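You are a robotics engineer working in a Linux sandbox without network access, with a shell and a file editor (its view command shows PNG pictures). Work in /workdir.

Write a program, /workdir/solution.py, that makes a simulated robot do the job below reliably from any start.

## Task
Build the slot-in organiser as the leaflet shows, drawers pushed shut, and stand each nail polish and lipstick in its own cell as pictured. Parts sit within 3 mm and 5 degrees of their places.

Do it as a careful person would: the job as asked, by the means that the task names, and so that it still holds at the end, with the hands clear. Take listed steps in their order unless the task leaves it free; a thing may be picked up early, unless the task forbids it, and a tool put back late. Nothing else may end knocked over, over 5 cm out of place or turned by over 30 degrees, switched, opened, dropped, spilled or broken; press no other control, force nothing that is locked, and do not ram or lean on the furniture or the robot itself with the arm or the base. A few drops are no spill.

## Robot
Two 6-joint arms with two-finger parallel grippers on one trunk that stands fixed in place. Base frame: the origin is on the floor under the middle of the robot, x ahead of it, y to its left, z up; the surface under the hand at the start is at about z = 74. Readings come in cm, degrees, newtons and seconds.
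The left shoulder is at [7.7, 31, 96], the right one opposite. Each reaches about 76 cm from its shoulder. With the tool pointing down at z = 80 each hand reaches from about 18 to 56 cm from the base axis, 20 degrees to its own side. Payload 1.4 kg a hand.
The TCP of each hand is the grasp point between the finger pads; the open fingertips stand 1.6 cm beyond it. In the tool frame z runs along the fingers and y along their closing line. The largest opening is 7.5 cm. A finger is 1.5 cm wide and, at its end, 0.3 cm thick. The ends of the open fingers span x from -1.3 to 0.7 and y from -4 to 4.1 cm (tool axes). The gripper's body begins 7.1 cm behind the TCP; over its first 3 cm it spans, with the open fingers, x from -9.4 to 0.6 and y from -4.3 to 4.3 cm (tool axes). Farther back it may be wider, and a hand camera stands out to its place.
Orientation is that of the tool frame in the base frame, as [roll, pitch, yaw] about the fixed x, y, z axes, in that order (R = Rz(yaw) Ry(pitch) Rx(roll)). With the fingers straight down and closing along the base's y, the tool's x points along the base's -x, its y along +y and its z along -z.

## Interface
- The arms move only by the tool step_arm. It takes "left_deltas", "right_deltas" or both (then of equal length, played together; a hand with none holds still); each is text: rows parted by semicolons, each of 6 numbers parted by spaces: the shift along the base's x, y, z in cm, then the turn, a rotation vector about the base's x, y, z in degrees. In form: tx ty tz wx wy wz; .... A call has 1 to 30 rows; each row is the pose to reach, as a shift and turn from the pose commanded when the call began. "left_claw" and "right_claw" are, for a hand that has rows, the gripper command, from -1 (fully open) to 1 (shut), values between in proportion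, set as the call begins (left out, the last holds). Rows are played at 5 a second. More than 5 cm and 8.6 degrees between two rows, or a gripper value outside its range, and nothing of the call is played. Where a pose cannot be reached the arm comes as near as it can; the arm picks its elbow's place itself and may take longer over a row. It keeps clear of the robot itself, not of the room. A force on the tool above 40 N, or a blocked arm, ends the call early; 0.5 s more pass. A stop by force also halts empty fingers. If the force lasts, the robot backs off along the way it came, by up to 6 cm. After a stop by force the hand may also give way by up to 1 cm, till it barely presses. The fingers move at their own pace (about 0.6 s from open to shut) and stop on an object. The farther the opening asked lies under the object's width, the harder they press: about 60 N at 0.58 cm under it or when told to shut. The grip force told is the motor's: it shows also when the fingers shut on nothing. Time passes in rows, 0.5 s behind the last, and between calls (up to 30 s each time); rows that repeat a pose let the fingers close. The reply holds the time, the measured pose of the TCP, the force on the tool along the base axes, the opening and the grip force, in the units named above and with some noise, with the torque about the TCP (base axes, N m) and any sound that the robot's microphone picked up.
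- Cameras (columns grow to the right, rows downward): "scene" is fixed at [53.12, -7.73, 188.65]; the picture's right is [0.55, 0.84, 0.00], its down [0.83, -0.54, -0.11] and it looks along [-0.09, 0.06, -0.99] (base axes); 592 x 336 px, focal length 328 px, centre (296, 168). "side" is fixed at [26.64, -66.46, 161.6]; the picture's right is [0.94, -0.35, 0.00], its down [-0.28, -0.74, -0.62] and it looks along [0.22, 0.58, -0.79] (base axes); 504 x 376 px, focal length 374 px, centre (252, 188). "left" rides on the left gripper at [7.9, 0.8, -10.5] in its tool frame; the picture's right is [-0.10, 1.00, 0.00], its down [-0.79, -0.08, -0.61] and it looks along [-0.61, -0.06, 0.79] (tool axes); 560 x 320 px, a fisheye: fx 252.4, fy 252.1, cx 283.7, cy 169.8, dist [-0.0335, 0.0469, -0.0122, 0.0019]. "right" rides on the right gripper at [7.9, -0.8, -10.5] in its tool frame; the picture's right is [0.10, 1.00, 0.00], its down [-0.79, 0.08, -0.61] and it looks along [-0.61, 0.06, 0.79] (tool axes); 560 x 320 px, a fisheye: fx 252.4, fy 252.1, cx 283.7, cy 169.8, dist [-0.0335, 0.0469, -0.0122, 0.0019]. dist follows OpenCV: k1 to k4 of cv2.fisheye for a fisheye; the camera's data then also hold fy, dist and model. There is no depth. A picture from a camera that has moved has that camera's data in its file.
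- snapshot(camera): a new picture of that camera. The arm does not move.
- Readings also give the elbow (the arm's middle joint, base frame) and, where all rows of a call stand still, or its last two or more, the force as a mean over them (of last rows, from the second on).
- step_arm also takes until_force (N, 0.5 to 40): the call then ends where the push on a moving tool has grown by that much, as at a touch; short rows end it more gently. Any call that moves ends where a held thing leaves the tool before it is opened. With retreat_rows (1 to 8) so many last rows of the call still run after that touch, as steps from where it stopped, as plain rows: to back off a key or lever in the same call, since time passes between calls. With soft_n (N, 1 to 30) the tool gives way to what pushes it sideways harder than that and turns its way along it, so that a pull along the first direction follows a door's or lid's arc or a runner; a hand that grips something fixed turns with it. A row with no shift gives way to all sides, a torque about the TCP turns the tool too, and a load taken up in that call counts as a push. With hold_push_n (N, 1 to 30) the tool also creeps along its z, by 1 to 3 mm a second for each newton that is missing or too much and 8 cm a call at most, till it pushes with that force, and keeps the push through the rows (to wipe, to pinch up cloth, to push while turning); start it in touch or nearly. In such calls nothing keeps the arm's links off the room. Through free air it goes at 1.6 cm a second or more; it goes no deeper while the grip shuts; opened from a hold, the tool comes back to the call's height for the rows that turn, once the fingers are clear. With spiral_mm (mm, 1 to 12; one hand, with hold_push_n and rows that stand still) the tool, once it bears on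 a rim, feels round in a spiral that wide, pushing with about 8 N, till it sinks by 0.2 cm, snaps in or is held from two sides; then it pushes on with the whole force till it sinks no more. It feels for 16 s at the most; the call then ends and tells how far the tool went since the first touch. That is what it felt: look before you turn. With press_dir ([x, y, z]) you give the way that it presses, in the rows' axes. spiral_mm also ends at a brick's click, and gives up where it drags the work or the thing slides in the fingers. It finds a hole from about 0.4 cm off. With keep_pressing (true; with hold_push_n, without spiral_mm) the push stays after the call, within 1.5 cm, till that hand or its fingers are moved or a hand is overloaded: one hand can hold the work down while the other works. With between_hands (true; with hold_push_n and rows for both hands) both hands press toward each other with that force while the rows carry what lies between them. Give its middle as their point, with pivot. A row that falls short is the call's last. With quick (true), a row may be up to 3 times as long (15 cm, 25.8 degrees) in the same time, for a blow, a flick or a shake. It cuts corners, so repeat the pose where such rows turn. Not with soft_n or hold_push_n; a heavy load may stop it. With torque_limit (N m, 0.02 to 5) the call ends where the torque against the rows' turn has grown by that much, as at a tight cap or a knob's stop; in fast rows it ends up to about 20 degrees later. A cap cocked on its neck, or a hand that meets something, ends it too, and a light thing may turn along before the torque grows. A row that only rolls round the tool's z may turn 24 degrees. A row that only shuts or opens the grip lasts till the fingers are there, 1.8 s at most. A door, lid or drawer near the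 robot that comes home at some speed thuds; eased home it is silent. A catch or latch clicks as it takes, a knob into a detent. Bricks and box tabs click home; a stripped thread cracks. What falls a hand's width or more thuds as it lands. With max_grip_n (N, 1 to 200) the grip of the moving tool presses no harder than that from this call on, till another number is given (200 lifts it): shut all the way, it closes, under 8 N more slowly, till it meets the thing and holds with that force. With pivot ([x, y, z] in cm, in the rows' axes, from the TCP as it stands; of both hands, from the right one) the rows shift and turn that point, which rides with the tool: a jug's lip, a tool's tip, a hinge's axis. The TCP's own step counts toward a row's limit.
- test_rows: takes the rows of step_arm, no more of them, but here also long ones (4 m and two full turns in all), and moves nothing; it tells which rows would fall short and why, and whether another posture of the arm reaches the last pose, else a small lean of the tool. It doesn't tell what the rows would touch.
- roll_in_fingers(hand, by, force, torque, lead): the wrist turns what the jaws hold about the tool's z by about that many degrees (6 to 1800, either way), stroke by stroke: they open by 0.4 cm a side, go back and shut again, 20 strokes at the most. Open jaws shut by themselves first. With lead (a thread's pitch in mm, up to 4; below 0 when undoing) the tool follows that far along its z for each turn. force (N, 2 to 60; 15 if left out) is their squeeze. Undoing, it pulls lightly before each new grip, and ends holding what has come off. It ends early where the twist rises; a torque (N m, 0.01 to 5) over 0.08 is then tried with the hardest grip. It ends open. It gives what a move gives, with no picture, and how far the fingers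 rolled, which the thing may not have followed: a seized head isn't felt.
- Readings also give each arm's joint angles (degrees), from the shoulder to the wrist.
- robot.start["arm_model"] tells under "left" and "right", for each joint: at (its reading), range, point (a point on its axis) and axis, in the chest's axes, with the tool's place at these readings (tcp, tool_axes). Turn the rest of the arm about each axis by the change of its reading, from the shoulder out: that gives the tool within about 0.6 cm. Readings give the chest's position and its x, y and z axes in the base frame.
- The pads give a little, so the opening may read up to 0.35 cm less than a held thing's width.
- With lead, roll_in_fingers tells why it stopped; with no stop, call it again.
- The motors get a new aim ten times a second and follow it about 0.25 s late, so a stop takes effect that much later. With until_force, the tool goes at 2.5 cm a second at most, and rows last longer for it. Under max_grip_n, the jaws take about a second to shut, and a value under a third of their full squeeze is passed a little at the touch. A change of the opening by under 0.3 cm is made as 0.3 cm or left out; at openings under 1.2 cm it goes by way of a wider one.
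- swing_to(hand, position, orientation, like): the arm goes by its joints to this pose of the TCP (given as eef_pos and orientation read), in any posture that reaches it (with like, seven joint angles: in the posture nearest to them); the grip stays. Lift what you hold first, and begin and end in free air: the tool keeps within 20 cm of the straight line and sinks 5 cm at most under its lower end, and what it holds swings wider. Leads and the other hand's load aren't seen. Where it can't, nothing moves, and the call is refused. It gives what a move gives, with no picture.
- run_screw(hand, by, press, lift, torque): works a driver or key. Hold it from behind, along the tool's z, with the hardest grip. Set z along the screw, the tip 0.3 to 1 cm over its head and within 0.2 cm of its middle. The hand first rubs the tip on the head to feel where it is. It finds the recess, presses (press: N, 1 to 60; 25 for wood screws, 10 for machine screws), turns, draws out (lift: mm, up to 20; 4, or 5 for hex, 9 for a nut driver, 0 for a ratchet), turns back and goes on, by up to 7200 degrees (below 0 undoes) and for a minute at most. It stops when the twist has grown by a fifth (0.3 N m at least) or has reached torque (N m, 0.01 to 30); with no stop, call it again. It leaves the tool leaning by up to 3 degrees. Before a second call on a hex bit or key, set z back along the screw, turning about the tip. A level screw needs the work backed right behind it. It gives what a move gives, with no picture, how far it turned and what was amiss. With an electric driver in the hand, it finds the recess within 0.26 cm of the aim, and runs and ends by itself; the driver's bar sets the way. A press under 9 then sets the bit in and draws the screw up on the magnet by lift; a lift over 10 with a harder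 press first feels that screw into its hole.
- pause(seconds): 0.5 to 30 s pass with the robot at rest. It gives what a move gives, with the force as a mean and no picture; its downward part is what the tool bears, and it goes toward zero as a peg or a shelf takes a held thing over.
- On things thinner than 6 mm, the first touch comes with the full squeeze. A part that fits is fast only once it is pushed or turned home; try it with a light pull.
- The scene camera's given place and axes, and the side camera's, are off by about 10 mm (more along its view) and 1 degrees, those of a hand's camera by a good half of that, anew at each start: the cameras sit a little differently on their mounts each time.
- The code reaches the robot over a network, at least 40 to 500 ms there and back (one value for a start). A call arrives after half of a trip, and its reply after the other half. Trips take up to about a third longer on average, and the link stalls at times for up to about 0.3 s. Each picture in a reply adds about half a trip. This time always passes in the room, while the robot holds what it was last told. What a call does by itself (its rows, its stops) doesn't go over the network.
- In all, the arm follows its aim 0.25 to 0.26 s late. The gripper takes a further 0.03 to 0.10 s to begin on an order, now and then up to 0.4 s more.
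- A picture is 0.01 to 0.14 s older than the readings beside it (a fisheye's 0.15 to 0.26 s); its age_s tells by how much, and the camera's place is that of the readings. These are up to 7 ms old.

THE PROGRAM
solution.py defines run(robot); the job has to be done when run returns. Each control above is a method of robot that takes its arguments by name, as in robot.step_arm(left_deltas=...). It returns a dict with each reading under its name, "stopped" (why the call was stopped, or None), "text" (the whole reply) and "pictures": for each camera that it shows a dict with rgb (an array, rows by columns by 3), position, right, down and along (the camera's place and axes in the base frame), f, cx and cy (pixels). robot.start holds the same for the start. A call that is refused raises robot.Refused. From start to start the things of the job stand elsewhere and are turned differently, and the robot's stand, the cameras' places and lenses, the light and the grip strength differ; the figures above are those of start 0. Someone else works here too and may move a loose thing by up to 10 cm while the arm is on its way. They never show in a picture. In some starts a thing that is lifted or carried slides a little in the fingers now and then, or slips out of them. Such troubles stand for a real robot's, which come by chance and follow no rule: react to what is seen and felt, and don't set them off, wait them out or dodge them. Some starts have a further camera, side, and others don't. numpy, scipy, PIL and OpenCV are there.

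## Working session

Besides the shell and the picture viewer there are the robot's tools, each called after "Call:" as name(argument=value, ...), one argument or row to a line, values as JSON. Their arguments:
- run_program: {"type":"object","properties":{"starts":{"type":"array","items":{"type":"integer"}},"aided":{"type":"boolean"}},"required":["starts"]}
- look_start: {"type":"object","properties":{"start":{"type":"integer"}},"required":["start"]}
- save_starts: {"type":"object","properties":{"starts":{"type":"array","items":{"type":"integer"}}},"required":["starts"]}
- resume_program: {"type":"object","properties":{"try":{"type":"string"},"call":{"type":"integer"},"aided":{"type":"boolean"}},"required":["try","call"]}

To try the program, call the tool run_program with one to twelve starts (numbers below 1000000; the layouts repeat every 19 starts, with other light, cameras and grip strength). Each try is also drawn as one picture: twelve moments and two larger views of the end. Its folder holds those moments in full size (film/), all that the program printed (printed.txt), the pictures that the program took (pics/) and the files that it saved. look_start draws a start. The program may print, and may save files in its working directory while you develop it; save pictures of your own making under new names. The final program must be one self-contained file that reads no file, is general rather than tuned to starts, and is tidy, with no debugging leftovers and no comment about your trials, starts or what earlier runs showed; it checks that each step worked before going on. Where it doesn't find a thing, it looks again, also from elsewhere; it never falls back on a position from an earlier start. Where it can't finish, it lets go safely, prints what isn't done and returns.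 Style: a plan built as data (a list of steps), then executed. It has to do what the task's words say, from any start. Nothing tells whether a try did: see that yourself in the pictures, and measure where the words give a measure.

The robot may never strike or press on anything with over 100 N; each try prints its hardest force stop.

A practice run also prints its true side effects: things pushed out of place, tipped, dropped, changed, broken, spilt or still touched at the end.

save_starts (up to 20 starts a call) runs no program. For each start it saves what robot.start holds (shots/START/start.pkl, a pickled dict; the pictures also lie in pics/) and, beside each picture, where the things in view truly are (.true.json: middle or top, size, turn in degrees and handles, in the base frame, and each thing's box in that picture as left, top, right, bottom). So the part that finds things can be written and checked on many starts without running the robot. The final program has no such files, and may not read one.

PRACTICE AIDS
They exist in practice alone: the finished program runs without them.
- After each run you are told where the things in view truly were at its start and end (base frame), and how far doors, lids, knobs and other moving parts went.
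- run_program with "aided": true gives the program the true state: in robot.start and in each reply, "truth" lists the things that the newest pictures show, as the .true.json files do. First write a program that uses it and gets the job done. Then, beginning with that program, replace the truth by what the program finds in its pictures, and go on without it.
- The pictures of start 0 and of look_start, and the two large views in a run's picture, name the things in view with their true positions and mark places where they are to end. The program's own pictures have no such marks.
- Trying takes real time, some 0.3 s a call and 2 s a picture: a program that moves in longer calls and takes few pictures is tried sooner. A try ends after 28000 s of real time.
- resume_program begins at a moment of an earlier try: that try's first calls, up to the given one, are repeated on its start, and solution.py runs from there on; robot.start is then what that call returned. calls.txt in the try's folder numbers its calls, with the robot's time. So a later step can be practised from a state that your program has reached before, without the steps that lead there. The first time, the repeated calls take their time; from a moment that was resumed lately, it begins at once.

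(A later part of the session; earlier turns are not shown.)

```bash
cd /workdir; wc -l src/*; ls; ls runs 2>/dev/null | tail -20
```

```text
   127 src/10_geom.py
    61 src/20_cam.py
   214 src/30_shapes.py
    57 src/35_gripper.py
   250 src/40_fit.py
   198 src/50_arm.py
   359 src/60_world.py
   202 src/65_find.py
   115 src/70_grasp.py
   138 src/72_motion.py
   156 src/75_survey.py
   128 src/80_strokes.py
   244 src/82_handling.py
   260 src/85_steps.py
    33 src/88_recover.py
    43 src/90_plan.py
  2585 total
exp
pics
runs
shots
solution.py
src
st
start0
tools
v
024_start15
024_start16
024_start17
024_start18
025_start12
025_start14
025_start18
025_start5
026_start12
026_start13
026_start14
026_start15
026_start16
026_start18
026_start2
026_start4
026_start5
026_start6
026_start7
026_start9
```

```bash
cd /workdir; cat src/50_arm* src/60_world*
```

```text
# ----------------------------------------------------------------------------------------------
# The arms
# ----------------------------------------------------------------------------------------------

DOWN = turn(y=180)
LIMITS = np.array([[-148, 173], [-88, 118], [22, 175], [-88, 88], [2, 178], [-118, 118]], float)
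UPPER_ARM, FOREARM, ELBOW_SET = 26.4, math.hypot(24.5, 6), math.degrees(math.atan2(6, 24.5))
WRIST = np.array([-4.4, 0, -16.63])
STIFFNESS = np.array([80, 80, 80, 10, 10, 10]) * RAD  # N m for a degree that a joint trails its command
FRICTION = np.array([0.12, 0.33, 0.12, 0.18, 0.2, 0.22])  # degrees that a joint trails as it moves
REST = np.array([-40.0, -15.0, 105.0, 80.0, 90.0, 0.0])


@functools.lru_cache
def hand_balls(opening):
    """Balls (x, y, z, radius) that fill the fingers, the gripper and its camera, in the tool's axes."""
    x0, x1, thick, z = np.array(FINGER)[::-1].T
    balls = []
    for at in (1.4, 0.9, 0.4, -0.3, -1.1, -2.1, -3.3, -4.7, -6.2):
        radius, low, high = np.interp(at, z, thick) / 2, np.interp(at, z, x0), np.interp(at, z, x1)
        across = np.linspace(low + radius, high - radius, max(3, round((high - low) / (2.2 * radius + 0.3))))
        balls += [(x, side * (opening / 2 + radius), at, radius) for x in across for side in (-1, 1)]
    balls += [(x, y, -8.6, 1.7) for x in (-7.9, -5.6, -3.2, -0.9) for y in (-3.2, -1.1, 1.1, 3.2)]
    balls += [(-4.4, y, -12, 3.6) for y in (-1.5, 1.5)] + [(2, 0, -12.5, 2.4), (5, 0, -13, 2.4), (8.5, 0, -11.5, 2.9)]
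    return np.array(balls + [(*WRIST, 4.6)])


BULK = np.array([(x, y, -8.6, 1.7) for x in (-7.9, -0.9) for y in (-3.2, 3.2)] + [(8.5, 0, -11.5, 2.9), (-4.4, 0, -12, 4.6)])


def trunk_gaps(points, radii):
    """The distance from balls to the plate that the arms stand on."""
    ahead, above = points[..., 0] - 16.0, points[..., 2] - 88.5
    return np.hypot(np.maximum(ahead, 0), np.maximum(above, 0)) + np.minimum(np.maximum(ahead, above), 0) - radii


class Arm:
    """One arm: its kinematics, its readings, and how far the hand truly lies from them."""

    def __init__(self, name, start):
        self.name, self.side = name, 1 if name == "right" else -1
        self.foot = np.array([6.0, -30.0 * self.side, 96.0])
        self.take(start)
        self.aim, self.sent = self.read.copy(), self.read.copy()
        self.joints, self.drag = self.solve(self.read)[0], np.zeros(6)
        self.push, self.spot, self.trim = np.zeros(3), np.zeros(3), np.zeros(3)
        self.lens = Picture(start["pictures"][name])
        self.given_mount = inv(self.read) @ self.lens.T
        self.mount = self.given_mount.copy()
        self.error = np.zeros(6)
        self.doubt = np.diag([0.5, 0.5, 0.5, 2.2, 2.2, 2.2]) ** 2
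        self.seen_at = self.read.copy()
        self.holds = None

    def take(self, reply):
        """Takes over the readings of a reply."""
        angles = reply[self.name + "_orientation"]
        self.read = pose(reply[self.name + "_eef_pos"], Rotation.from_euler("xyz", angles, degrees=True).as_matrix())
        self.opening = reply[self.name + "_grip_width"]
        self.squeeze = reply[self.name + "_gripper_force"]
        self.force = np.array(reply[self.name + "_wrist_force"], float)

    def solve(self, T):
        """Joint angles for one pose or many, and the slack to the limits of reach (about cm; below 0 if beyond)."""
        R = T[..., :3, :3]
        W = T[..., :3, 3] + R @ WRIST - self.foot
        phi = np.arctan2(W[..., 1], W[..., 0])
        c, s = np.cos(phi), np.sin(phi)
        out, across = c[..., None] * R[..., 0, :] + s[..., None] * R[..., 1, :], c[..., None] * R[..., 1, :]
        across = across - s[..., None] * R[..., 0, :]
        pitch = np.arctan2(-out[..., 2], -R[..., 2, 2])
        swing, roll = np.arcsin(np.clip(across[..., 2], -1, 1)), np.arctan2(-across[..., 0], across[..., 1])
        r, z = np.hypot(W[..., 0], W[..., 1]) - 2 + 7.4 * np.sin(pitch), W[..., 2] + 7.4 * np.cos(pitch)
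        a, b, far = UPPER_ARM, FOREARM, np.hypot(r, z)
        span = np.minimum(far, a + b - 0.15)
        shoulder = np.arctan2(r, z) - np.arccos(np.clip((a * a + span * span - b * b) / (2 * a * span), -1, 1))
        elbow = np.arccos(np.clip((span * span - a * a - b * b) / (2 * a * b), -1, 1)) + ELBOW_SET * RAD
        q = np.stack([self.side * phi, shoulder, elbow, pitch - shoulder - elbow + math.pi,
                      math.pi / 2 - self.side * swing, -self.side * roll], -1) / RAD
        room = np.minimum(q - LIMITS[:, 0] + (0, 0, 90, 0, 0, 0), LIMITS[:, 1] - q).min(-1)
        return q, np.minimum(a + b - far, room / 5)

    def slack(self, T):
        """How far one pose or many are from the limits of reach and from the trunk."""
        bulk = BULK[:, :3] @ np.swapaxes(T[..., :3, :3], -1, -2) + T[..., None, :3, 3]
        return np.minimum(self.solve(T)[1], trunk_gaps(bulk, BULK[:, 3]).min(-1) + 0.5)

    def links(self, q):
        """The tool's pose for joint angles, and the places of shoulder, elbow, forearm's end and wrist."""
        plane, pitch = rot((0, 0, self.side * q[0])), q[1] + q[2] + q[3] - 180
        parts = [(0, (2, 0, 0)), (q[1], (0, 0, UPPER_ARM)), (q[1] + q[2] - 90, (24.5, 0, 6)), (pitch, (0, 0, -7.4))]
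        points = self.foot + np.cumsum([plane @ rot((0, angle, 0)) @ part for angle, part in parts], 0)
        R = plane @ rot((0, pitch, 0)) @ rot((self.side * (90 - q[4]), 0, 0)) @ rot((0, 0, -self.side * q[5]))
        R = R @ DOWN[:3, :3]
        return pose(points[3] - R @ WRIST, R), points

    def jacobian(self, q):
        """The shift (cm) and turn (degrees) of the tool for a degree of each joint, in the room's axes."""
        T, points = self.links(q)
        plane = rot((0, 0, self.side * q[0]))
        swing = plane @ rot((0, q[1] + q[2] + q[3] - 180, 0))[:, 0]
        axes = np.array([self.side * UP, *[plane[:, 1]] * 3, -self.side * swing, self.side * T[:3, 2]])
        levers = T[:3, 3] - np.array([self.foot, *points, points[3]])
        return np.vstack([np.cross(axes, levers).T * RAD, axes.T])

    def command(self, read, push, spot):
        """The pose to ask for so that the soft joints get to a reading against their friction, bear what the hand
        holds and push with a force (room axes) at a spot (tool axes)."""
        q = np.clip(self.solve(read)[0], *LIMITS.T)
        self.drag, self.joints = np.clip(self.drag + (q - self.joints) / 0.15, -1, 1), q
        forces = [(push, spot)]
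        if self.holds:
            forces.append((self.holds.weight * UP, apply(self.holds.at, self.holds.middle)))
        J = self.jacobian(q)
        torque = sum(force @ J[:3] / RAD + np.cross(read[:3, :3] @ at, force) @ J[3:] for force, at in forces) / 100
        trimmed = self.solve(pose(self.trim) @ read)[0]
        return self.links(np.clip(trimmed + FRICTION * self.drag + torque / STIFFNESS, *LIMITS.T))[0]

    def balls(self, T, opening):
        """Balls round the hand and the links of the arm, in the room."""
        shoulder, elbow, end, _ = self.links(self.solve(T)[0])[1]
        links = np.vstack([np.linspace(shoulder, elbow, 5)[2:], np.linspace(elbow, end, 6)[1:]])
        return np.vstack([moved(T, hand_balls(round(opening, 1))), np.c_[links, np.full(len(links), 4.6)]])

    def laden(self, T):
        """Balls round the arm as it is now and what it holds, at another pose."""
        load = [moved(T @ self.holds.at, self.holds.balls)] if self.holds else []
        return np.vstack([self.balls(T, self.opening)] + load)

    def plane(self, T):
        """The turn of the plane that the arm works in at a pose."""
        W = apply(T, WRIST) - self.foot
        return rot((0, 0, math.atan2(W[1], W[0]) / RAD))

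    def true(self, read):
        """The true pose for a reading."""
        plane = self.plane(read)
        return pose(read[:3, 3] + plane @ self.error[:3], rot(plane @ self.error[3:]) @ read[:3, :3])

    def reading(self, true):
        """The readings at which the hand has one true pose or many."""
        read = np.array(true)
        for _ in range(2 if read.ndim == 2 else 1):
            W = read[..., :3, 3] + read[..., :3, :3] @ WRIST - self.foot
            phi = np.arctan2(W[..., 1], W[..., 0])
            c, s, zero = np.cos(phi), np.sin(phi), 0 * phi
            plane = np.stack([c, -s, zero, s, c, zero, zero, zero, zero + 1], -1).reshape(np.shape(phi) + (3, 3))
            read[..., :3, 3] = true[..., :3, 3] - plane @ self.error[:3]
            read[..., :3, :3] = plane @ rot(-self.error[3:]) @ np.swapaxes(plane, -1, -2) @ true[..., :3, :3]
        return read

    @property
    def T(self):
        return self.true(self.read)

    def spread(self, wider=1.0):
        """The covariance of the true pose, in the tool's axes; it grows with the way since the last look."""
        far, angle = np.array(apart(self.seen_at, self.read)) + 8 * (wider - 1)
        shifted, turned = min(0.5, 0.06 + 0.015 * far + 0.005 * angle), min(1.6, 0.2 + 0.025 * far + 0.012 * angle)
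        grown = self.doubt + np.diag([shifted] * 3 + [turned] * 3) ** 2 * wider**2
        return rotated(grown, self.read[:3, :3].T @ self.plane(self.read))

    def learn(self, true, covariance):
        """Takes over a true pose that was seen."""
        back = self.plane(self.read).T
        self.error = np.r_[back @ (true[:3, 3] - self.read[:3, 3]), back @ rotvec(true[:3, :3] @ self.read[:3, :3].T)]
        self.doubt, self.seen_at = rotated(covariance, back @ self.read[:3, :3]), self.read.copy()

    def outward(self, T, lean):
        """A pose leant about its TCP so that the fingers point away from the arm's foot."""
        way = unit((T[:3, 3] - self.foot) * (1, 1, 0))
        return about(T[:3, 3], lean * np.cross(way, UP)) @ T

    def within_reach(self, T):
        """A true pose, leant outward as little as it takes to reach it."""
        leant = np.array([self.outward(T, lean) for lean in range(0, 42, 2)])
        return leant[np.argmax(np.minimum(self.slack(self.reading(leant)), 1.2))]


def paced(start, poses, pace, turning):
    """One pose for each row along a list of poses: at most `pace` cm and `turning` degrees from row to row."""
    poses = [start] + list(poses)
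    costs = [max(far / pace, angle / turning, 1e-6) for far, angle in map(apart, poses, poses[1:])]
    marks = np.r_[0, np.cumsum(costs)]
    count = max(1, math.ceil(marks[-1] - 1e-3))
    if count > 3:
        speeds = np.r_[0.3, 0.7, np.ones(count - 2), 0.7, 0.3]
    else:
        speeds = np.ones(count)
    rows = []
    for mark in np.cumsum(speeds) / speeds.sum() * marks[-1]:
        k = min(np.searchsorted(marks, mark), len(costs))
        rows.append(blend(poses[k - 1], poses[k], min(1.0, (mark - marks[k - 1]) / costs[k - 1])))
    return rows




# ----------------------------------------------------------------------------------------------
# What is known of the room, and the robot's moves and looks in it
# ----------------------------------------------------------------------------------------------

TABLE, LONGEST_ROW = 74.0, (4.8, 8.3)

# How far a thing may lie from where it is taken to be: deviations along and about its axes.
ROUGH = np.array([1.2, 1.2, 0.05, 0.2, 0.2, 4.0])
STANDING = np.array([0.3, 0.3, 0.05, 0.2, 0.2, 2.0])
IN_HAND = np.array([0.4, 0.05, 0.4, 1.2, 4.0, 1.0])
LEANING = np.array([0.3, 0.15, 0.03, 6.0, 0.2, 0.5])
RUNNING = np.array([0.1, 0.8, 0.03, 0.2, 0.1, 1.0])
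LET_GO = np.array([0.15, 0.15, 0.25, 1.5, 1.5, 1.0])
SEATED = np.array([0.03, 0.03, 0.03, 0.3, 0.1, 0.1])
DENSITY = {"wood": 0.65, "white": 1.15, "rose": 1.0}


class Failed(Exception):
    """A step that did not work out."""


class Blocked(Failed):
    """A move that the robot did not finish."""


class Thing:
    """A part: loose in the room, or riding at a pose on a hand or on the base."""

    def __init__(self, name, shape):
        self.name, self.shape = name, shape
        self.on, self.at, self.spread = None, None, np.zeros(6)
        self.pivot = np.eye(4)
        self.attempts, self.missed = 0, []
        low, high = shape.hull
        self.middle = (low + high) / 2
        self.weight = DENSITY.get(shape.material, 0.8) * np.prod(np.diff(shape.boxes, axis=1), -1).sum() / 100
        self.balls = np.vstack([self._filled(b) for b in ([shape.hull] if isinstance(shape, Solid) else shape.boxes)])

    @staticmethod
    def _filled(b):
        radius = min(0.75, (b[1] - b[0]).min() / 2)
        marks = [np.linspace(low + radius, high - radius, math.ceil((high - low - 2 * radius) / 1.6 - 1e-6) + 1)
                 for low, high in b.T]
        return np.array([(*point, radius) for point in itertools.product(*marks)])

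    @property
    def T(self):
        return self.at if self.on is None else self.on.T @ self.at

    @property
    def centre(self):
        return apply(self.T, self.middle)

    @property
    def held(self):
        return isinstance(self.on, Arm)

    def rides_on(self, other):
        return self.on is other or isinstance(self.on, Thing) and self.on.rides_on(other)

    def put(self, on, at, spread, pivot=None):
        self.on, self.at, self.spread = on, np.array(at), np.array(spread, float)
        self.pivot = np.eye(4) if pivot is None else pivot


def gaps_to_boxes(balls, T, boxes):
    """The distance from each ball to the boxes of something that stands at T."""
    points = apply(inv(T), balls[:, :3])[:, None]
    beyond = np.maximum(boxes[:, 0] - points, points - boxes[:, 1])
    distance = np.linalg.norm(np.maximum(beyond, 0), axis=-1) + np.minimum(beyond.max(-1), 0)
    return distance.min(1) - balls[:, 3]


def gaps_to_balls(a, b):
    return (cdist(a[:, :3], b[:, :3]) - b[:, 3]).min(1) - a[:, 3]


class World:
    def __init__(self, robot):
        self.robot = robot
        self.left, self.right = self.arms = [Arm(name, robot.start) for name in ("left", "right")]
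        self.things = {name: Thing(name, shape) for name, shape in SHAPES.items()}
        self.fixtures, self.top, self.tints, self.scene_shift = [], None, {}, np.zeros(3)
        self.site, self.rack_home, self.rack_near, self.kept_free = None, None, None, np.zeros((0, 4))

    def __getitem__(self, name):
        return self.things[name]

    def other(self, arm):
        return self.left if arm is self.right else self.right

    def known(self):
        return [thing for thing in self.things.values() if thing.at is not None]

    def trays(self):
        return [thing for thing in self.known() if thing.shape in (TRAY, RACK)]

    def small(self):
        """The bottles and drawers that stand about."""
        return [thing for thing in self.known() if thing.on is None and thing.name in POLISHES + LIPSTICKS + DRAWERS]

    def near(self, point, count=6, reach=22.0):
        """The things that stand next to a point."""
        things = [thing for thing in self.known() if not thing.held]
        far = {thing: gaps_to_boxes(np.r_[point, 0][None], thing.T, thing.shape.hull[None])[0] for thing in things}
        return [thing for thing in sorted(things, key=far.get)[:count] if far[thing] < reach]

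    def shaded(self, thing):
        """Whether a thing is the base or a panel under the deck."""
        deck = self["deck"]
        below = thing.shape in (BASE, BACK, SIDE) and deck.at is not None and deck.centre[2] > thing.centre[2] + 2
        return below and np.linalg.norm(deck.centre - thing.centre) < 14

    def floor(self, point):
        """The height of what a thing stands on at a point."""
        on_tray = any((np.abs(apply(inv(tray.T), point)[:2]) < tray.shape.hull[1, :2]).all() for tray in self.trays())
        return TABLE + TRAY_FLOOR * on_tray

    def on_table(self, points):
        """How far points lie inside the table's edge."""
        return -(points[..., :2] @ self.top[:, :2].T + self.top[:, 2]).max(-1)

    def play(self, arm, readings, push=(0, 0, 0), spot=(0, 0, 0), rest=0, claw=None, nudges=()):
        """Takes a hand through readings, one for each row, while its push changes to the one given; nudges add
        to the push row by row."""
        shares = np.r_[np.minimum(1, np.arange(1, len(readings) + 1) / min(len(readings), 5)), np.ones(rest)][:, None]
        pushes, spots = arm.push + shares * (push - arm.push), arm.spot + shares * (spot - arm.spot)
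        pushes[:len(nudges)] += np.reshape(nudges, (-1, 3))
        rows = [arm.sent]
        for T in map(arm.command, list(readings) + [readings[-1]] * rest, pushes, spots):
            count = 1 + int(max(np.array(apart(rows[-1], T)) / LONGEST_ROW))
            rows += [blend(rows[-1], T, (k + 1) / count) for k in range(count)]
        arm.push, arm.spot, arm.aim = np.array(push, float), np.array(spot, float), readings[-1]
        for first in range(1, len(rows), 30):
            self._send(arm, rows[first:first + 30], claw)

    def _send(self, arm, rows, claw):
        deltas = [np.r_[T[:3, 3] - arm.sent[:3, 3], rotvec(T[:3, :3] @ arm.sent[:3, :3].T)] for T in rows]
        arguments = {arm.name + "_deltas": ";".join(" ".join(f"{v:.4f}" for v in row) for row in deltas)}
        if claw is not None:
            arguments[arm.name + "_claw"] = claw
        try:
            reply = self.robot.step_arm(**arguments)
        except self.robot.Refused as refusal:
            arm.aim = arm.read.copy()
            raise Blocked(str(refusal)) from refusal
        for each in self.arms:
            each.take(reply)
        arm.sent = rows[-1]
        if reply["stopped"] or "as far as the arm can" in reply["text"]:
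            arm.aim, arm.push, arm.trim = arm.read.copy(), np.zeros(3), np.zeros(3)
            arm.sent = arm.read.copy() if reply["stopped"] else arm.command(arm.read, arm.push, arm.spot)
            raise Blocked(reply["stopped"] or f"the {arm.name} arm could not go on")

    def move(self, arm, poses, pace=1.0, turning=4.0, rest=2, **pushing):
        """Moves a hand through true poses, on straight lines."""
        self.play(arm, paced(arm.aim, [arm.reading(T) for T in poses], pace, turning), rest=rest, **pushing)

    def glide(self, arm, poses, pace=1.0, turning=4.0, learning=0.5):
        """Moves a hand through free air, and learns by how much it misses its aim."""
        self.move(arm, poses, pace, turning, rest=3)
        miss = arm.aim[:3, 3] - arm.read[:3, 3]
        if np.linalg.norm(miss) > 1.4:
            self.move(arm, [shift(z=2) @ arm.T], 0.6)
            raise Failed(f"something is in the way of the {arm.name} hand")
        arm.trim = np.clip(arm.trim + learning * miss, -0.7, 0.7)

    def relax(self, arm):
        """Lets a hand stay where it has got to, without pushing."""
        self.play(arm, [blend(arm.aim, arm.read, share) for share in (0.5, 1)], rest=1)

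    def grip(self, arm, opening):
        """Sets the fingers to an opening; at 0 they shut on what is between them."""
        if not opening or abs(opening - arm.opening) > 0.3:
            claw = float(np.clip(1 - 2 * opening / 7.55, -1, 1))
            self.play(arm, [arm.aim], arm.push, arm.spot, rest=1 if opening > arm.opening else 3, claw=claw)

    def picture(self, camera, balance=False):
        picture = Picture(self.robot.snapshot(camera=camera)["pictures"][camera])
        if balance:
            self.tints.setdefault(camera, []).extend(table_tint(picture))
        if self.tints.get(camera):
            picture.balance(np.median(self.tints[camera], 0))
        return picture

    def calibrate(self, arm, pictures):
        """Finds where a hand's camera sits, from the outline of its fingers at given openings."""
        node, tool, fit = Node(arm.given_mount), Node(np.eye(4)), Fit()
        fit.tie(node, None, arm.given_mount, [0.55, 0.55, 0.55, 0.45, 0.45, 0.45])
        for picture, opening in pictures:
            fit.see(Body(picture, node), [Body(Fingers(opening), tool)])
        fit.sweep(40).sweep(10).refine()
        arm.mount = node.T
        return fit.support()[0] > 0.8

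    def gaps(self, balls, but=()):
        """For each ball the distance (up to 5) to the table, the trunk, the fixtures and what no hand holds."""
        least = np.minimum(np.minimum(balls[:, 2] - balls[:, 3] - TABLE, trunk_gaps(balls, balls[:, 3]) + 0.5), 5.0)
        for thing in self.known() + self.fixtures:
            if thing not in but and not thing.held:
                T = thing.T
                close = gaps_to_boxes(balls, T, thing.shape.hull[None]) < least
                least[close] = np.minimum(least[close], gaps_to_boxes(balls[close], T, thing.shape.boxes))
        return least

    def room(self, poses, balls, but=()):
        """The least gap that balls riding on each of many poses leave to what stands about."""
        points = np.swapaxes(poses[:, :3, :3] @ balls[:, :3].T, 1, 2) + poses[:, None, :3, 3]
        every = np.c_[points.reshape(-1, 3), np.tile(balls[:, 3], len(poses))]
        return self.gaps(every, but).reshape(len(poses), len(balls)).min(1)

    def look(self, arms, things):
        """Takes a picture with each of these hands and fits the hands and these things to them."""
        return sighting(self, {arm: self.hand_picture(arm) for arm in arms}, things)

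    def hand_picture(self, arm, balance=False):
        picture = self.picture(arm.name, balance)
        arm.read = picture.T @ inv(arm.given_mount)
        return picture


class Sight:
    """Pictures of the hands' cameras taken at one moment, and what they tell about hands and things. With `wider`
    over 1, the hands and what they hold are sought farther from where they are taken to be."""

    def __init__(self, world, pictures, things, wider=1.0):
        self.world, self.wider = world, wider
        self.things = [thing for thing in things if thing.at is not None]
        self.nodes = {each: Node(each.T) for each in world.arms + world.known()}
        self.views = {arm: Body(picture, self.nodes[arm], arm.mount) for arm, picture in pictures.items()}
        self.bodies = {thing: Body(thing.shape, self.nodes[thing], shaded=world.shaded(thing)) for thing in world.known()}
        near = [thing for thing in world.known() if thing not in self.things
                and any(np.linalg.norm(thing.centre - other.centre) < 22 for other in self.things)]
        self.screens = [self.bodies[thing] for thing in near]
        self.screens += [Body(Gripper(arm.opening), self.nodes[arm]) for arm in world.arms]
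        self.last, self.alone, self.shown, self.strays = None, {}, {}, []

    def _see(self, fit, arms, things, bodies=None):
        rest = [self.bodies[thing] for thing in self.things if thing not in things]
        for arm in arms:
            fit.see(self.views[arm], bodies or [self.bodies[thing] for thing in things], rest + self.screens)
        return fit

    def _sweep(self, fit, mover, radius, tries):
        """Sweeps for a hand or a thing, and takes along what rides on it."""
        before = self.nodes[mover].T
        for reach in (radius, 20)[:1 + (radius > 45)]:
            fit.sweep(round(reach), tries)
        for thing in self.bodies:
            if thing.rides_on(mover):
                self.nodes[thing].T = self.nodes[mover].T @ inv(before) @ self.nodes[thing].T

    def _spread(self, thing):
        if thing in self.strays:
            return ROUGH * (1.2, 1.2, 1, 1, 1, 1.5)
        return np.maximum(thing.spread, IN_HAND * self.wider / 1.5) if thing.held and self.wider > 1 else thing.spread

    def _tie(self, fit, thing):
        fit.tie(self.nodes[thing], self.nodes.get(thing.on), thing.at, self._spread(thing), thing.pivot)

    def _sweep_hand(self, arm):
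        standing = [thing for thing in self.things if not thing.held]
        loose = min([thing.spread[:2].max() for thing in standing if thing.on is None], default=0.0)
        spread = arm.spread(self.wider) + rotated(np.diag([loose, loose, 0, 0, 0, loose * 2]) ** 2, arm.read[:3, :3].T)
        size, fit = math.sqrt(np.diag(spread) @ [1, 1, 1, 0.1, 0.1, 0.1] / 3), Fit()
        fit.tie(self.nodes[arm], None, arm.T, spread)
        self._see(fit, [arm], standing)
        if arm.holds in self.things:
            held = Body(arm.holds.shape, self.nodes[arm], inv(self.nodes[arm].T) @ self.nodes[arm.holds].T)
            self._see(fit, [other for other in self.views if other is not arm], [arm.holds], [held])
        if size > 0.1:
            self._sweep(fit, arm, min(70, 8 + 30 * size), 1200 if self.wider == 1 else 3600)

    def _sweep_thing(self, thing, arms):
        spread, fit = self._spread(thing), Fit()
        size = spread[:3].max() + 0.1 * spread[3:].max()
        if size > 0.35:
            self._tie(fit, thing)
            self._sweep(self._see(fit, arms, [thing]), thing, min(40, 6 + 20 * size), 600)

    def fit(self):
        """Sweeps for each hand, then for each uncertain thing, and refines all together. A loose thing that does not
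        show among others that do is sought farther off."""
        for arm in sorted(self.views, key=lambda each: each.holds is not None):
            if arm.holds in self.things and len(self.views) > 1:
                self._sweep_thing(arm.holds, [arm])
            self._sweep_hand(arm)
        for thing in self.things:
            if thing.held or len(self.things) > 1:
                self._sweep_thing(thing, self.views)
        self.settle()
        if any(self.sure(thing, 30) for thing in self.things if not thing.held):
            self.strays = [thing for thing in self.things
                           if thing.on is None and self.shown[thing][0] < 0.5 and self.shown[thing][1] > 20]
        for thing in self.strays:
            self._sweep_thing(thing, self.views)
        return self.settle() if self.strays else self

    def settle(self):
        self.last = fit = Fit()
        for arm in self.views:
            fit.tie(self.nodes[arm], None, arm.T, arm.spread(self.wider))
        for thing in self.things:
            self._tie(fit, thing)
        self._see(fit, self.views, self.things).refine()
        self.alone = {thing: fit.support(self.bodies[thing]) for thing in self.things}
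        for thing in self.things:
            shares, pieces = np.array([self.alone[each] for each in self.things if each is thing or each.rides_on(thing)]).T
            self.shown[thing] = (shares @ pieces / max(pieces.sum(), 1e-6), pieces.sum())
        return self

    def borne_out(self):
        """How well the worst of the pictures, and what the hands hold, agree with the fit."""
        shares = [self.last.support(view=view) for view in self.views.values()]
        shares += [self.shown[thing] for thing in self.things if thing.held]
        return min([share for share, pieces in shares if pieces > 15], default=0.0)

    def merit(self):
        """By how many pieces the fit is borne out rather than not."""
        share, pieces = self.last.support()
        return (share - 0.45) * pieces

    def sure(self, thing, pieces=15):
        """Whether a thing, with what it carries, showed where it was fitted."""
        least = (0.42 if isinstance(thing.shape, Round) else 0.58) + 0.1 * (thing in self.strays)
        return (np.array([self.shown[thing], self.alone[thing]]) > [(least, pieces), (0.7, 40)]).all(1).any()

    def placed(self, arm):
        """Whether the pictures tell where a hand is: by what it sees, or by what it is seen to hold."""
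        shares = [self.last.support(self.bodies[thing], self.views[arm]) for thing in self.things if not thing.held]
        shares += [self.last.support(self.bodies[arm.holds], view) for other, view in self.views.items()
                   if arm.holds in self.things and other is not arm and self.placed(other)]
        return self.last.support(view=self.views[arm])[0] > 0.45 and any(s > 0.62 and n > 15 for s, n in shares)

    def adopt(self):
        """Takes over the hands and the things that were well seen."""
        for arm in filter(self.placed, self.views):
            arm.learn(self.nodes[arm].T, self.last.doubt(self.nodes[arm]))
        for thing in filter(self.sure, self.things):
            node = self.nodes[thing]
            thing.at = node.T if thing.on is None else inv(self.nodes[thing.on].T) @ node.T
            if thing.on is None:
                left = np.sqrt(np.diag(self.last.doubt(node)))
                thing.spread = np.minimum(self._spread(thing), np.maximum(left, [0.1, 0.1, 0.03, 0.1, 0.1, 0.4]))
            elif thing.held and len(self.views) > 1:
                thing.spread = np.minimum(thing.spread, IN_HAND / 2.5)
        return self


def sighting(world, pictures, things):
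    """The best fit to some pictures; one that agrees with nothing is left out."""
    sight = Sight(world, pictures, things).fit()
    if sight.borne_out() < 0.68:
        wide = Sight(world, pictures, things, 2.5).fit()
        sight = wide if wide.last.support()[0] > sight.last.support()[0] + 0.04 else sight
    good = {arm: picture for arm, picture in pictures.items() if arm.holds or sight.placed(arm)}
    return sighting(world, good, things) if 0 < len(good) < len(pictures) else sight
```

```bash
cd /workdir; cat src/65_find* src/70_grasp* 
```

```text
# ----------------------------------------------------------------------------------------------
# Finding things in a whole picture
# ----------------------------------------------------------------------------------------------

WORK_AREA = box(20, 85, -80, 70, 0, 0)[:, :2]
TABLE_COLOUR = np.array([138.0, 150.0, 147.0], np.float32)


def table_tint(picture):
    """How the table's colour in a picture differs from its true one; nothing if little of the table shows."""
    spots = apply(inv(picture.T), list(itertools.product(range(38, 80), range(-70, 70), [TABLE])))
    pixels = picture.project(spots)
    colours = picture.colours(pixels[picture.inside(pixels) & (spots[:, 2] > 1)])
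    colours = colours[(colours.max(1) > 80) & (colours[:, 0] < 1.15 * colours[:, 1])]
    if len(colours) < 500:
        return []
    usual = np.median(colours, 0)
    for _ in range(6):
        ratio = np.log((colours + 1) / (usual + 1))
        level = ratio.mean(1)
        weight = np.exp(-((ratio - level[:, None]) ** 2).sum(1) / 0.06**2 - (level / 0.35) ** 2) + 1e-9
        usual = weight @ colours / weight.sum()
    return [(usual / TABLE_COLOUR).astype(np.float32)]


def disc(radius):
    return cv2.getStructuringElement(cv2.MORPH_ELLIPSE, (2 * radius + 1,) * 2)


class Search:
    """One picture taken from a known place, and the parts of it that are hidden or already accounted for."""

    def __init__(self, world, picture, T):
        self.world, self.picture, self.T, self.back = world, picture, T, inv(T)
        self.view = Body(picture, Node(T))
        self.pixels = np.stack(np.meshgrid(*map(np.arange, picture.size)), -1)
        ground = self.ground(self.pixels, TABLE + 2)[..., :2]
        self.area = picture.inside(self.pixels, 1) & ((ground > WORK_AREA[0]) & (ground < WORK_AREA[1])).all(-1)
        self.screens = [Body(Gripper(arm.opening), Node(arm.T)) for arm in world.arms]
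        self.hidden, self.taken = ~picture.inside(self.pixels, 1), np.zeros(self.area.shape, bool)
        for arm, screen in zip(world.arms, self.screens):
            for lump in screen.what.lumps:
                self.hidden |= self.mask(apply(arm.T, lump.points), 2)
            for ball in arm.balls(arm.T, arm.opening):
                if ball[3] > 2 and np.linalg.norm(ball[:3] - T[:3, 3]) > 18:
                    self.hidden |= self.mask(ball[:3] + 0.75 * ball[3] * corners(box(-1, 1, -1, 1, -1, 1)))

    def ground(self, pixels, height):
        """Where the rays of pixels meet a level plane."""
        rays = self.picture.rays(pixels) @ self.T[:3, :3].T
        return self.T[:3, 3] + rays * (height - self.T[2, 3]) / np.minimum(rays[..., 2:], -0.05)

    def figure(self, points):
        """The outline, in pixels, of the convex body round points of the room."""
        P = apply(self.back, points)
        if self.picture.fisheye:
            P = ((P[:, None] + P) / 2).reshape(-1, 3)
        P = P[P[:, 2] > 0.5]
        return cv2.convexHull(self.picture.project(P).astype(np.float32))[:, 0] if len(P) > 2 else None

    def mask(self, points, wider=0):
        mask, figure = np.zeros(self.area.shape, np.uint8), self.figure(points)
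        if figure is not None:
            cv2.fillConvexPoly(mask, np.rint(np.clip(figure, -3000, 3000)).astype(np.int32), 1)
        return cv2.dilate(mask, disc(wider)) > 0

    def claim(self, thing):
        points = thing.shape.skin if isinstance(thing.shape, Round) else corners(thing.shape.hull)
        if thing in self.world.fixtures:
            points = (thing.shape.skin - thing.middle) * (0.8, 0.8, 0.6) + thing.middle
            points = points[ConvexHull(points).vertices]
        self.taken |= self.mask(apply(thing.T, points), 1)

    def from_above(self, image, height):
        """An image of the picture laid out on a level plane: one cell for each centimetre of x and y."""
        spots = np.stack(np.meshgrid(np.arange(100), np.arange(200) - 100, [height], indexing="ij"), -1)[:, :, 0]
        P = apply(self.back, spots)
        pixels = self.picture.project(P)
        shown = self.picture.inside(pixels, 1) & (P[..., 2] > 1)
        return np.uint8(shown & (self.picture.colours(pixels, np.float32(image * ~self.hidden)) > 0.5))

    def table(self):
        """The cells of the table that show bare."""
        bare = cv2.morphologyEx(self.from_above(likeness("table", self.picture.rgb), TABLE), cv2.MORPH_OPEN, disc(1))
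        patches, count = ndimage.label(bare)
        large = 1 + np.flatnonzero(ndimage.sum(bare, patches, range(1, count + 1)) > 150)
        return np.argwhere(np.isin(patches, large)) - (0, 100)

    def fixtures(self):
        """Boxes round the large pale things on the table."""
        rgb = self.picture.rgb
        pale = (rgb.max(-1) > 100) & (likeness("table", rgb) < 0.3) & (likeness("wood", rgb) < 0.6) & ~self.taken
        cells = self.from_above(pale & (likeness("rose", rgb) < 0.5), TABLE + 3)
        cells *= self.world.on_table(np.moveaxis(np.indices(cells.shape), 0, -1) - (0, 100)) > 2
        cells = cv2.morphologyEx(cv2.morphologyEx(cells, cv2.MORPH_OPEN, disc(1)), cv2.MORPH_CLOSE, disc(2))
        found = []
        for outline in cv2.findContours(cells, cv2.RETR_EXTERNAL, cv2.CHAIN_APPROX_SIMPLE)[0]:
            if np.prod(cv2.minAreaRect(outline)[1]) > 480:
                filled = np.argwhere(cv2.fillConvexPoly(np.zeros_like(cells), cv2.convexHull(outline), 1)) - (0, 100)
                strips = [filled[filled[:, 0] // 3 == row] for row in np.unique(filled[:, 0] // 3)]
                boxes = [np.c_[[strip.min(0) - 0.5, strip.max(0) + 0.5], [0, 11]] for strip in strips]
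                found.append(Thing("fixture", Solid("white", boxes, spacing=9)))
                found[-1].put(None, shift(z=TABLE), np.zeros(6))
        return found

    def guesses(self, thing, stances):
        """Poses at which the thing's figure fills a patch of its colour, the best first, with their merits."""
        unknown = self.hidden | self.taken
        like = seeds = np.float32(likeness(thing.shape.material, self.picture.rgb) * ~unknown)
        if thing.shape.material == "dark":
            like = np.float32((1 - likeness("table", self.picture.rgb)) * ~unknown)
        inner = np.where(unknown, np.float32(0.4), like)
        patches, _ = ndimage.label(ndimage.binary_dilation((seeds > 0.5) & self.area))
        found = []
        for index, place in enumerate(ndimage.find_objects(patches), 1):
            patch = self.pixels[place][(patches[place] == index) & (seeds[place] > 0.5)]
            for stance, yaws in stances:
                found += self._laid(thing, stance, yaws, patch, inner, like)
        return sorted(found, key=lambda guess: -guess[0])

    def _laid(self, thing, stance, yaws, patch, inner, like):
        middle = apply(stance, thing.shape.skin.mean(0))
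        centre = self.ground(patch.mean(0), TABLE + middle[2])
        rim = max(2, round(0.8 * self.picture.f[0] / np.linalg.norm(centre - self.T[:3, 3])))
        found = []
        for yaw in yaws:
            T = flat(*centre, yaw) @ pose(-middle) @ stance
            figure = self.figure(apply(T, thing.shape.skin))
            if figure is None or not 0.15 < len(patch) / (cv2.contourArea(figure) + 1) < 8:
                continue
            corner = np.floor(figure.min(0)).astype(int) - rim
            size = np.ceil(figure.max(0)).astype(int) + rim + 1 - corner
            stencil = np.zeros(size[::-1], np.uint8)
            cv2.fillConvexPoly(stencil, np.rint((figure - corner) * 16).astype(np.int32), 1, shift=4)
            ring = cv2.dilate(stencil, disc(rim)) - stencil
            play = np.abs(np.ptp(patch, axis=0) - np.ptp(figure, axis=0)).astype(int) // 2 + 2 * rim + size // 6
            merit = 0
            for image, kernel, sign in ((inner, cv2.erode(stencil, np.ones((2, 2))), 1), (like, ring, -1)):
                window = cv2.warpAffine(image, np.c_[np.eye(2), play - corner], tuple((size + 2 * play).tolist()))
                merit += sign * cv2.matchTemplate(window, np.float32(kernel / max(1, kernel.sum())), cv2.TM_CCORR)
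            _, best, _, at = cv2.minMaxLoc(merit)
            found.append((best, pose(self.ground(patch.mean(0) + at - play, centre[2]) - centre) @ T))
        return found

    def fitted(self, thing, T):
        """A resting pose drawn onto the picture's edges, and the share of its edges that the picture bears out."""
        if thing.shape.material != "dark":
            middle = apply(T, thing.middle)
            rise = self.world.floor(middle) - TABLE
            T = pose((middle - self.T[:3, 3]) * rise / (middle[2] - self.T[2, 3])) @ T
        node, fit = Node(T), Fit()
        fit.tie(node, None, T, [0.6, 0.6, 0.02, 0.1, 0.1, 5], pose(thing.middle, T[:3, :3].T))
        fit.see(self.view, [Body(thing.shape, node)], self.screens)
        fit.sweep(8, 300).refine()
        return node.T, fit.support()[0]

    def find(self, thing, stances, near=None, within=1e3):
        """The best pose for a thing with its merit (2 at best), or None."""
        tried = []
        for merit, T in self.guesses(thing, stances):
            if merit < 0.3 or len(tried) > 3:
                break
            close = near is None or np.linalg.norm(apply(T, thing.middle)[:2] - near[:2]) < within
            if close and all(max(apart(T, U) / np.array([2, 25])) > 1 for _, U, _ in tried):
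                fitted, support = self.fitted(thing, T)
                tried.append((merit + support, T, fitted))
        return max(tried, key=lambda each: each[0])[::2] if tried else None

    def share(self, material, thing):
        """Where the pixels of a material lie that show on a tray, in the tray's axes."""
        shown = self.mask(apply(thing.T, thing.shape.skin)) & ~self.hidden & (likeness(material, self.picture.rgb) > 0.5)
        return apply(inv(thing.T), self.ground(self.pixels[shown], TABLE + 3))

    def sample(self, thing, T, points):
        """The colours at points of a thing that stands at T, or None if they are mostly out of sight."""
        P = apply(self.back @ T, points)
        pixels = self.picture.project(P)
        shown = self.picture.inside(pixels) & (P[:, 2] > 1) & ~thing.shape.hides(apply(inv(T), self.T[:3, 3]), points)
        shown &= self.picture.colours(pixels, np.float32(self.hidden)) < 0.1
        for other in self.world.near(T[:3, 3]):
            if other is not thing:
                shown &= ~other.shape.hides(apply(inv(other.T), self.T[:3, 3]), apply(inv(other.T) @ T, points))
        return self.picture.colours(pixels[shown]) if shown.mean() > 0.3 else None

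    def facing(self, thing, T):
        """How well the picture agrees that a thing faces as it does at T, by its knob, label or groove; 0 if these
        are out of sight."""
        along = np.linspace(-1, 1, 20)[:, None] * (1, 0, 0)
        if thing.shape is DRAWER:
            mark, plain = 0.4 * along + (0, -4.5, 2.92), 0.5 * along + 2.2 * np.sign(along) + (0, -4.5, 2.92)
        elif thing.shape is DECK:
            mark, plain = 2.6 * along + (0, -4.72, 2.3), 1.5 * along + 5.5 * np.sign(along) + (0, -4.72, 2.3)
        else:
            mark, plain = (8 * along + (0, y, BASE_TOP + 0.02) for y in (GROOVE_Y, GROOVE_Y + 1.2))
        mark, plain = self.sample(thing, T, mark), self.sample(thing, T, plain)
        if mark is None or plain is None:
            return 0.0
        if thing.shape is DRAWER:
            return likeness("wood", mark).mean() - likeness("wood", plain).mean() - 0.2
        return 0.85 - np.median(mark[:, 0]) / np.median(plain[:, 0])


# ----------------------------------------------------------------------------------------------
# Ways to hold each kind of part
# ----------------------------------------------------------------------------------------------


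def grasp(point, yaw=0.0, lean=0.0, slant=0.0):
    """The tool's pose with the fingertips at a point. At yaw 0 the fingers close along y; they lean in the plane
    of their pads and slant out of it."""
    return pose(point) @ turn(z=yaw) @ turn(x=slant) @ turn(y=lean) @ DOWN @ shift(z=-TIP)


class Grasps:
    """The grasps of one kind of part. Each spot is (point, yaw, cost); turns are those that leave the part alike.
    Grounded fingers stand on the spot with their lowest corner."""

    def __init__(self, shape, spots, width, opening, slant=0, turns=(0,), ease=1.0, grounded=False):
        self.width, self.opening = width, opening
        bulk = hand_balls(opening)[hand_balls(opening)[:, 3] > 1]
        rows = [(point + grounded * 0.65 * abs(math.sin(lean * RAD)) * UP, yaw + flip, lean, cost + (lean / 18) ** 2)
                for point, yaw, cost in spots for flip in (0, 180)[:1 + (len(turns) < 3)] for lean in range(-40, 41, 5)]
        rows = [row for row in rows if gaps_to_boxes(moved(grasp(*row[:3]), bulk), np.eye(4), shape.boxes).min() > 0.6]
        slants = np.linspace(-slant, slant, 9 if slant else 1)
        self.points, self.costs = np.array([row[0] for row in rows]), np.array([row[3] for row in rows])
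        self.held = np.array([grasp(*row[:3]) for row in rows])
        self.taken = np.array([[grasp(*row[:3], angle) for angle in slants] for row in rows])
        fingers = hand_balls(opening)[hand_balls(opening)[:, 3] < 1]
        gaps = [[gaps_to_boxes(moved(T, fingers), np.eye(4), shape.boxes).min() for T in row] for row in self.taken]
        self.slant_costs = (slants / 7) ** 2 / ease + 6 * ramp(np.array(gaps), 0.1, -0.4)
        self.turns = np.array([turn(z=angle) for angle in turns])


def along_top(xs, z):
    return [((x, 0, z), 0, 0.15 * abs(x)) for x in xs]


# The base is held by the lip outside a groove, with one finger in that groove.
LIPS = [((x, 5.04, GROOVE_FLOOR), 0, 0.1 * abs(x)) for x in (-6, 0, 6)]
LIPS += [((x, y, GROOVE_FLOOR), 90, 0.6) for x in (-10.24, 10.24) for y in (-2.5, 1)]
BOTH_WAYS, ALL_ROUND = (0, 180), range(0, 360, 15)
GRASPS = {shape: Grasps(shape, *ways) for shape, *ways in [
    (BACK, along_top((-6, -3, 0, 3, 6), 4.0), 0.6, 3.0, 12, BOTH_WAYS),
    (SIDE, along_top((-2.5, 0, 1.2), 4.0), 0.6, 3.0, 12),
    (LONG, along_top((-6.5, -2.2, 2.2, 6.5), 1.8), 0.4, 2.5, 12, BOTH_WAYS),
    (SHORT, along_top((-2.1, 2.1), 1.9), 0.4, 2.5, 12, BOTH_WAYS),
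    (DECK, [((x, -4.3, 1.7), 0, 0.4 * abs(x)) for x in (-2.2, 0, 2.2)], 0.8, 3.2, 36, (0,), 6),
    (DRAWER, [((0, -3.17, 3.15), 0, 0)], 0.3, 2.8, 24, (0,), 3),
    (BASE, LIPS, 1.6, 2.4, 8, (0,), 1, True),
    (RACK, [((0, RAILS["middle divider"][2], TRAY_FLOOR), 0, 0)], 1.4, 3.0, 16),
    *[(SHAPES[name], [((0, 0, 5.8), 0, 0)], 1.48, 3.6, 0, ALL_ROUND) for name in POLISHES],
    *[(SHAPES[name], [((0, 0, 5.2), 0, 0)], 2.2, 4.0, 0, ALL_ROUND) for name in LIPSTICKS]]}

# How far a planned pose keeps from the limits of reach, as a rule and at a pinch.
SPARE, BARELY = 0.7, 0.25

# A way to carry a part: the arm, the grasp, and the part's turn and the slant as it is taken and its turn as it is set.
Hold = collections.namedtuple("Hold", "cost arm index take slant give")


def strain(arm, poses, lift=0.0, margin=SPARE):
    """How much it costs an arm to be at true poses, and above them by a lift; infinite where it cannot."""
    slack = arm.slack(arm.reading(poses))
    if lift:
        slack = np.minimum(slack, arm.slack(arm.reading(shift(z=lift) @ poses)))
    return np.where(slack > margin, 2.0 / np.maximum(slack, 0.1) ** 2, np.inf)


def taking(arm, shape, T, margin=SPARE):
    """The costs of taking a part that stands at one pose or many, by turn, grasp and slant."""
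    ways = GRASPS[shape]
    poses = T[..., None, None, None, :, :] @ (ways.turns[:, None, None] @ ways.taken)
    return strain(arm, poses, 2, margin) + ways.slant_costs


def giving(arm, shape, frames, courses, margin=SPARE):
    """The costs of bringing a part along the easiest of some courses (lists of offsets from one frame or many), by
    turn and grasp."""
    ways, frames = GRASPS[shape], frames[..., None, None, :, :]
    held = ways.turns[:, None] @ ways.held
    return np.min([np.max([strain(arm, frames @ (at @ held), 0, margin) for at in course], 0) for course in courses], 0)


def shyness(thing, grips):
    """A cost for grips that are like those with which a thing was missed."""
    return sum(5 * ramp(np.einsum("...ij,ij->...", grips[..., :3, :3], grip[:3, :3]), 2.85, 3) for grip in thing.missed)


def crowding(world, costs, poses, opening, but):
    """Adds to finite costs for a hand that comes close to other things; infinite where it touches them."""
    costs, finite = costs.copy(), np.isfinite(costs)
    if finite.any():
        gap = world.room(poses[finite], hand_balls(opening), but)
        costs[finite] += np.where(gap > 0.1, 0.8 / np.maximum(gap, 0.1), np.inf)
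    return costs


def choose(world, thing, frame, courses, but=(), margin=SPARE):
    """The best way to carry a thing from where it stands along a course in a frame, or None."""
    ways, holds, but = GRASPS[thing.shape], [], [thing, *but]
    grips = ways.turns[:, None, None] @ ways.taken
    for arm in world.arms:
        take = taking(arm, thing.shape, thing.T, margin) + shyness(thing, grips)
        give = giving(arm, thing.shape, frame, courses, margin)
        rough = take.min((0, 2)) + give.min(0) + ways.costs
        idle = np.argsort(rough)[min(40, np.isfinite(rough).sum()):]
        take[:, idle], give[:, idle] = np.inf, np.inf
        take = crowding(world, take, thing.T @ grips, ways.opening, but)
        give = crowding(world, give, frame @ courses[0][-1] @ ways.turns[:, None] @ ways.held, ways.width + 1.2, but)
        total = take.min((0, 2)) + give.min(0) + ways.costs
        index = np.argmin(total)
        turned, slant = np.unravel_index(np.argmin(take[:, index]), take[:, index].shape)
        holds.append(Hold(total[index], arm, index, ways.turns[turned], slant, ways.turns[np.argmin(give[:, index])]))
    best = min(holds, key=lambda hold: hold.cost)
    return best if np.isfinite(best.cost) else None
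```

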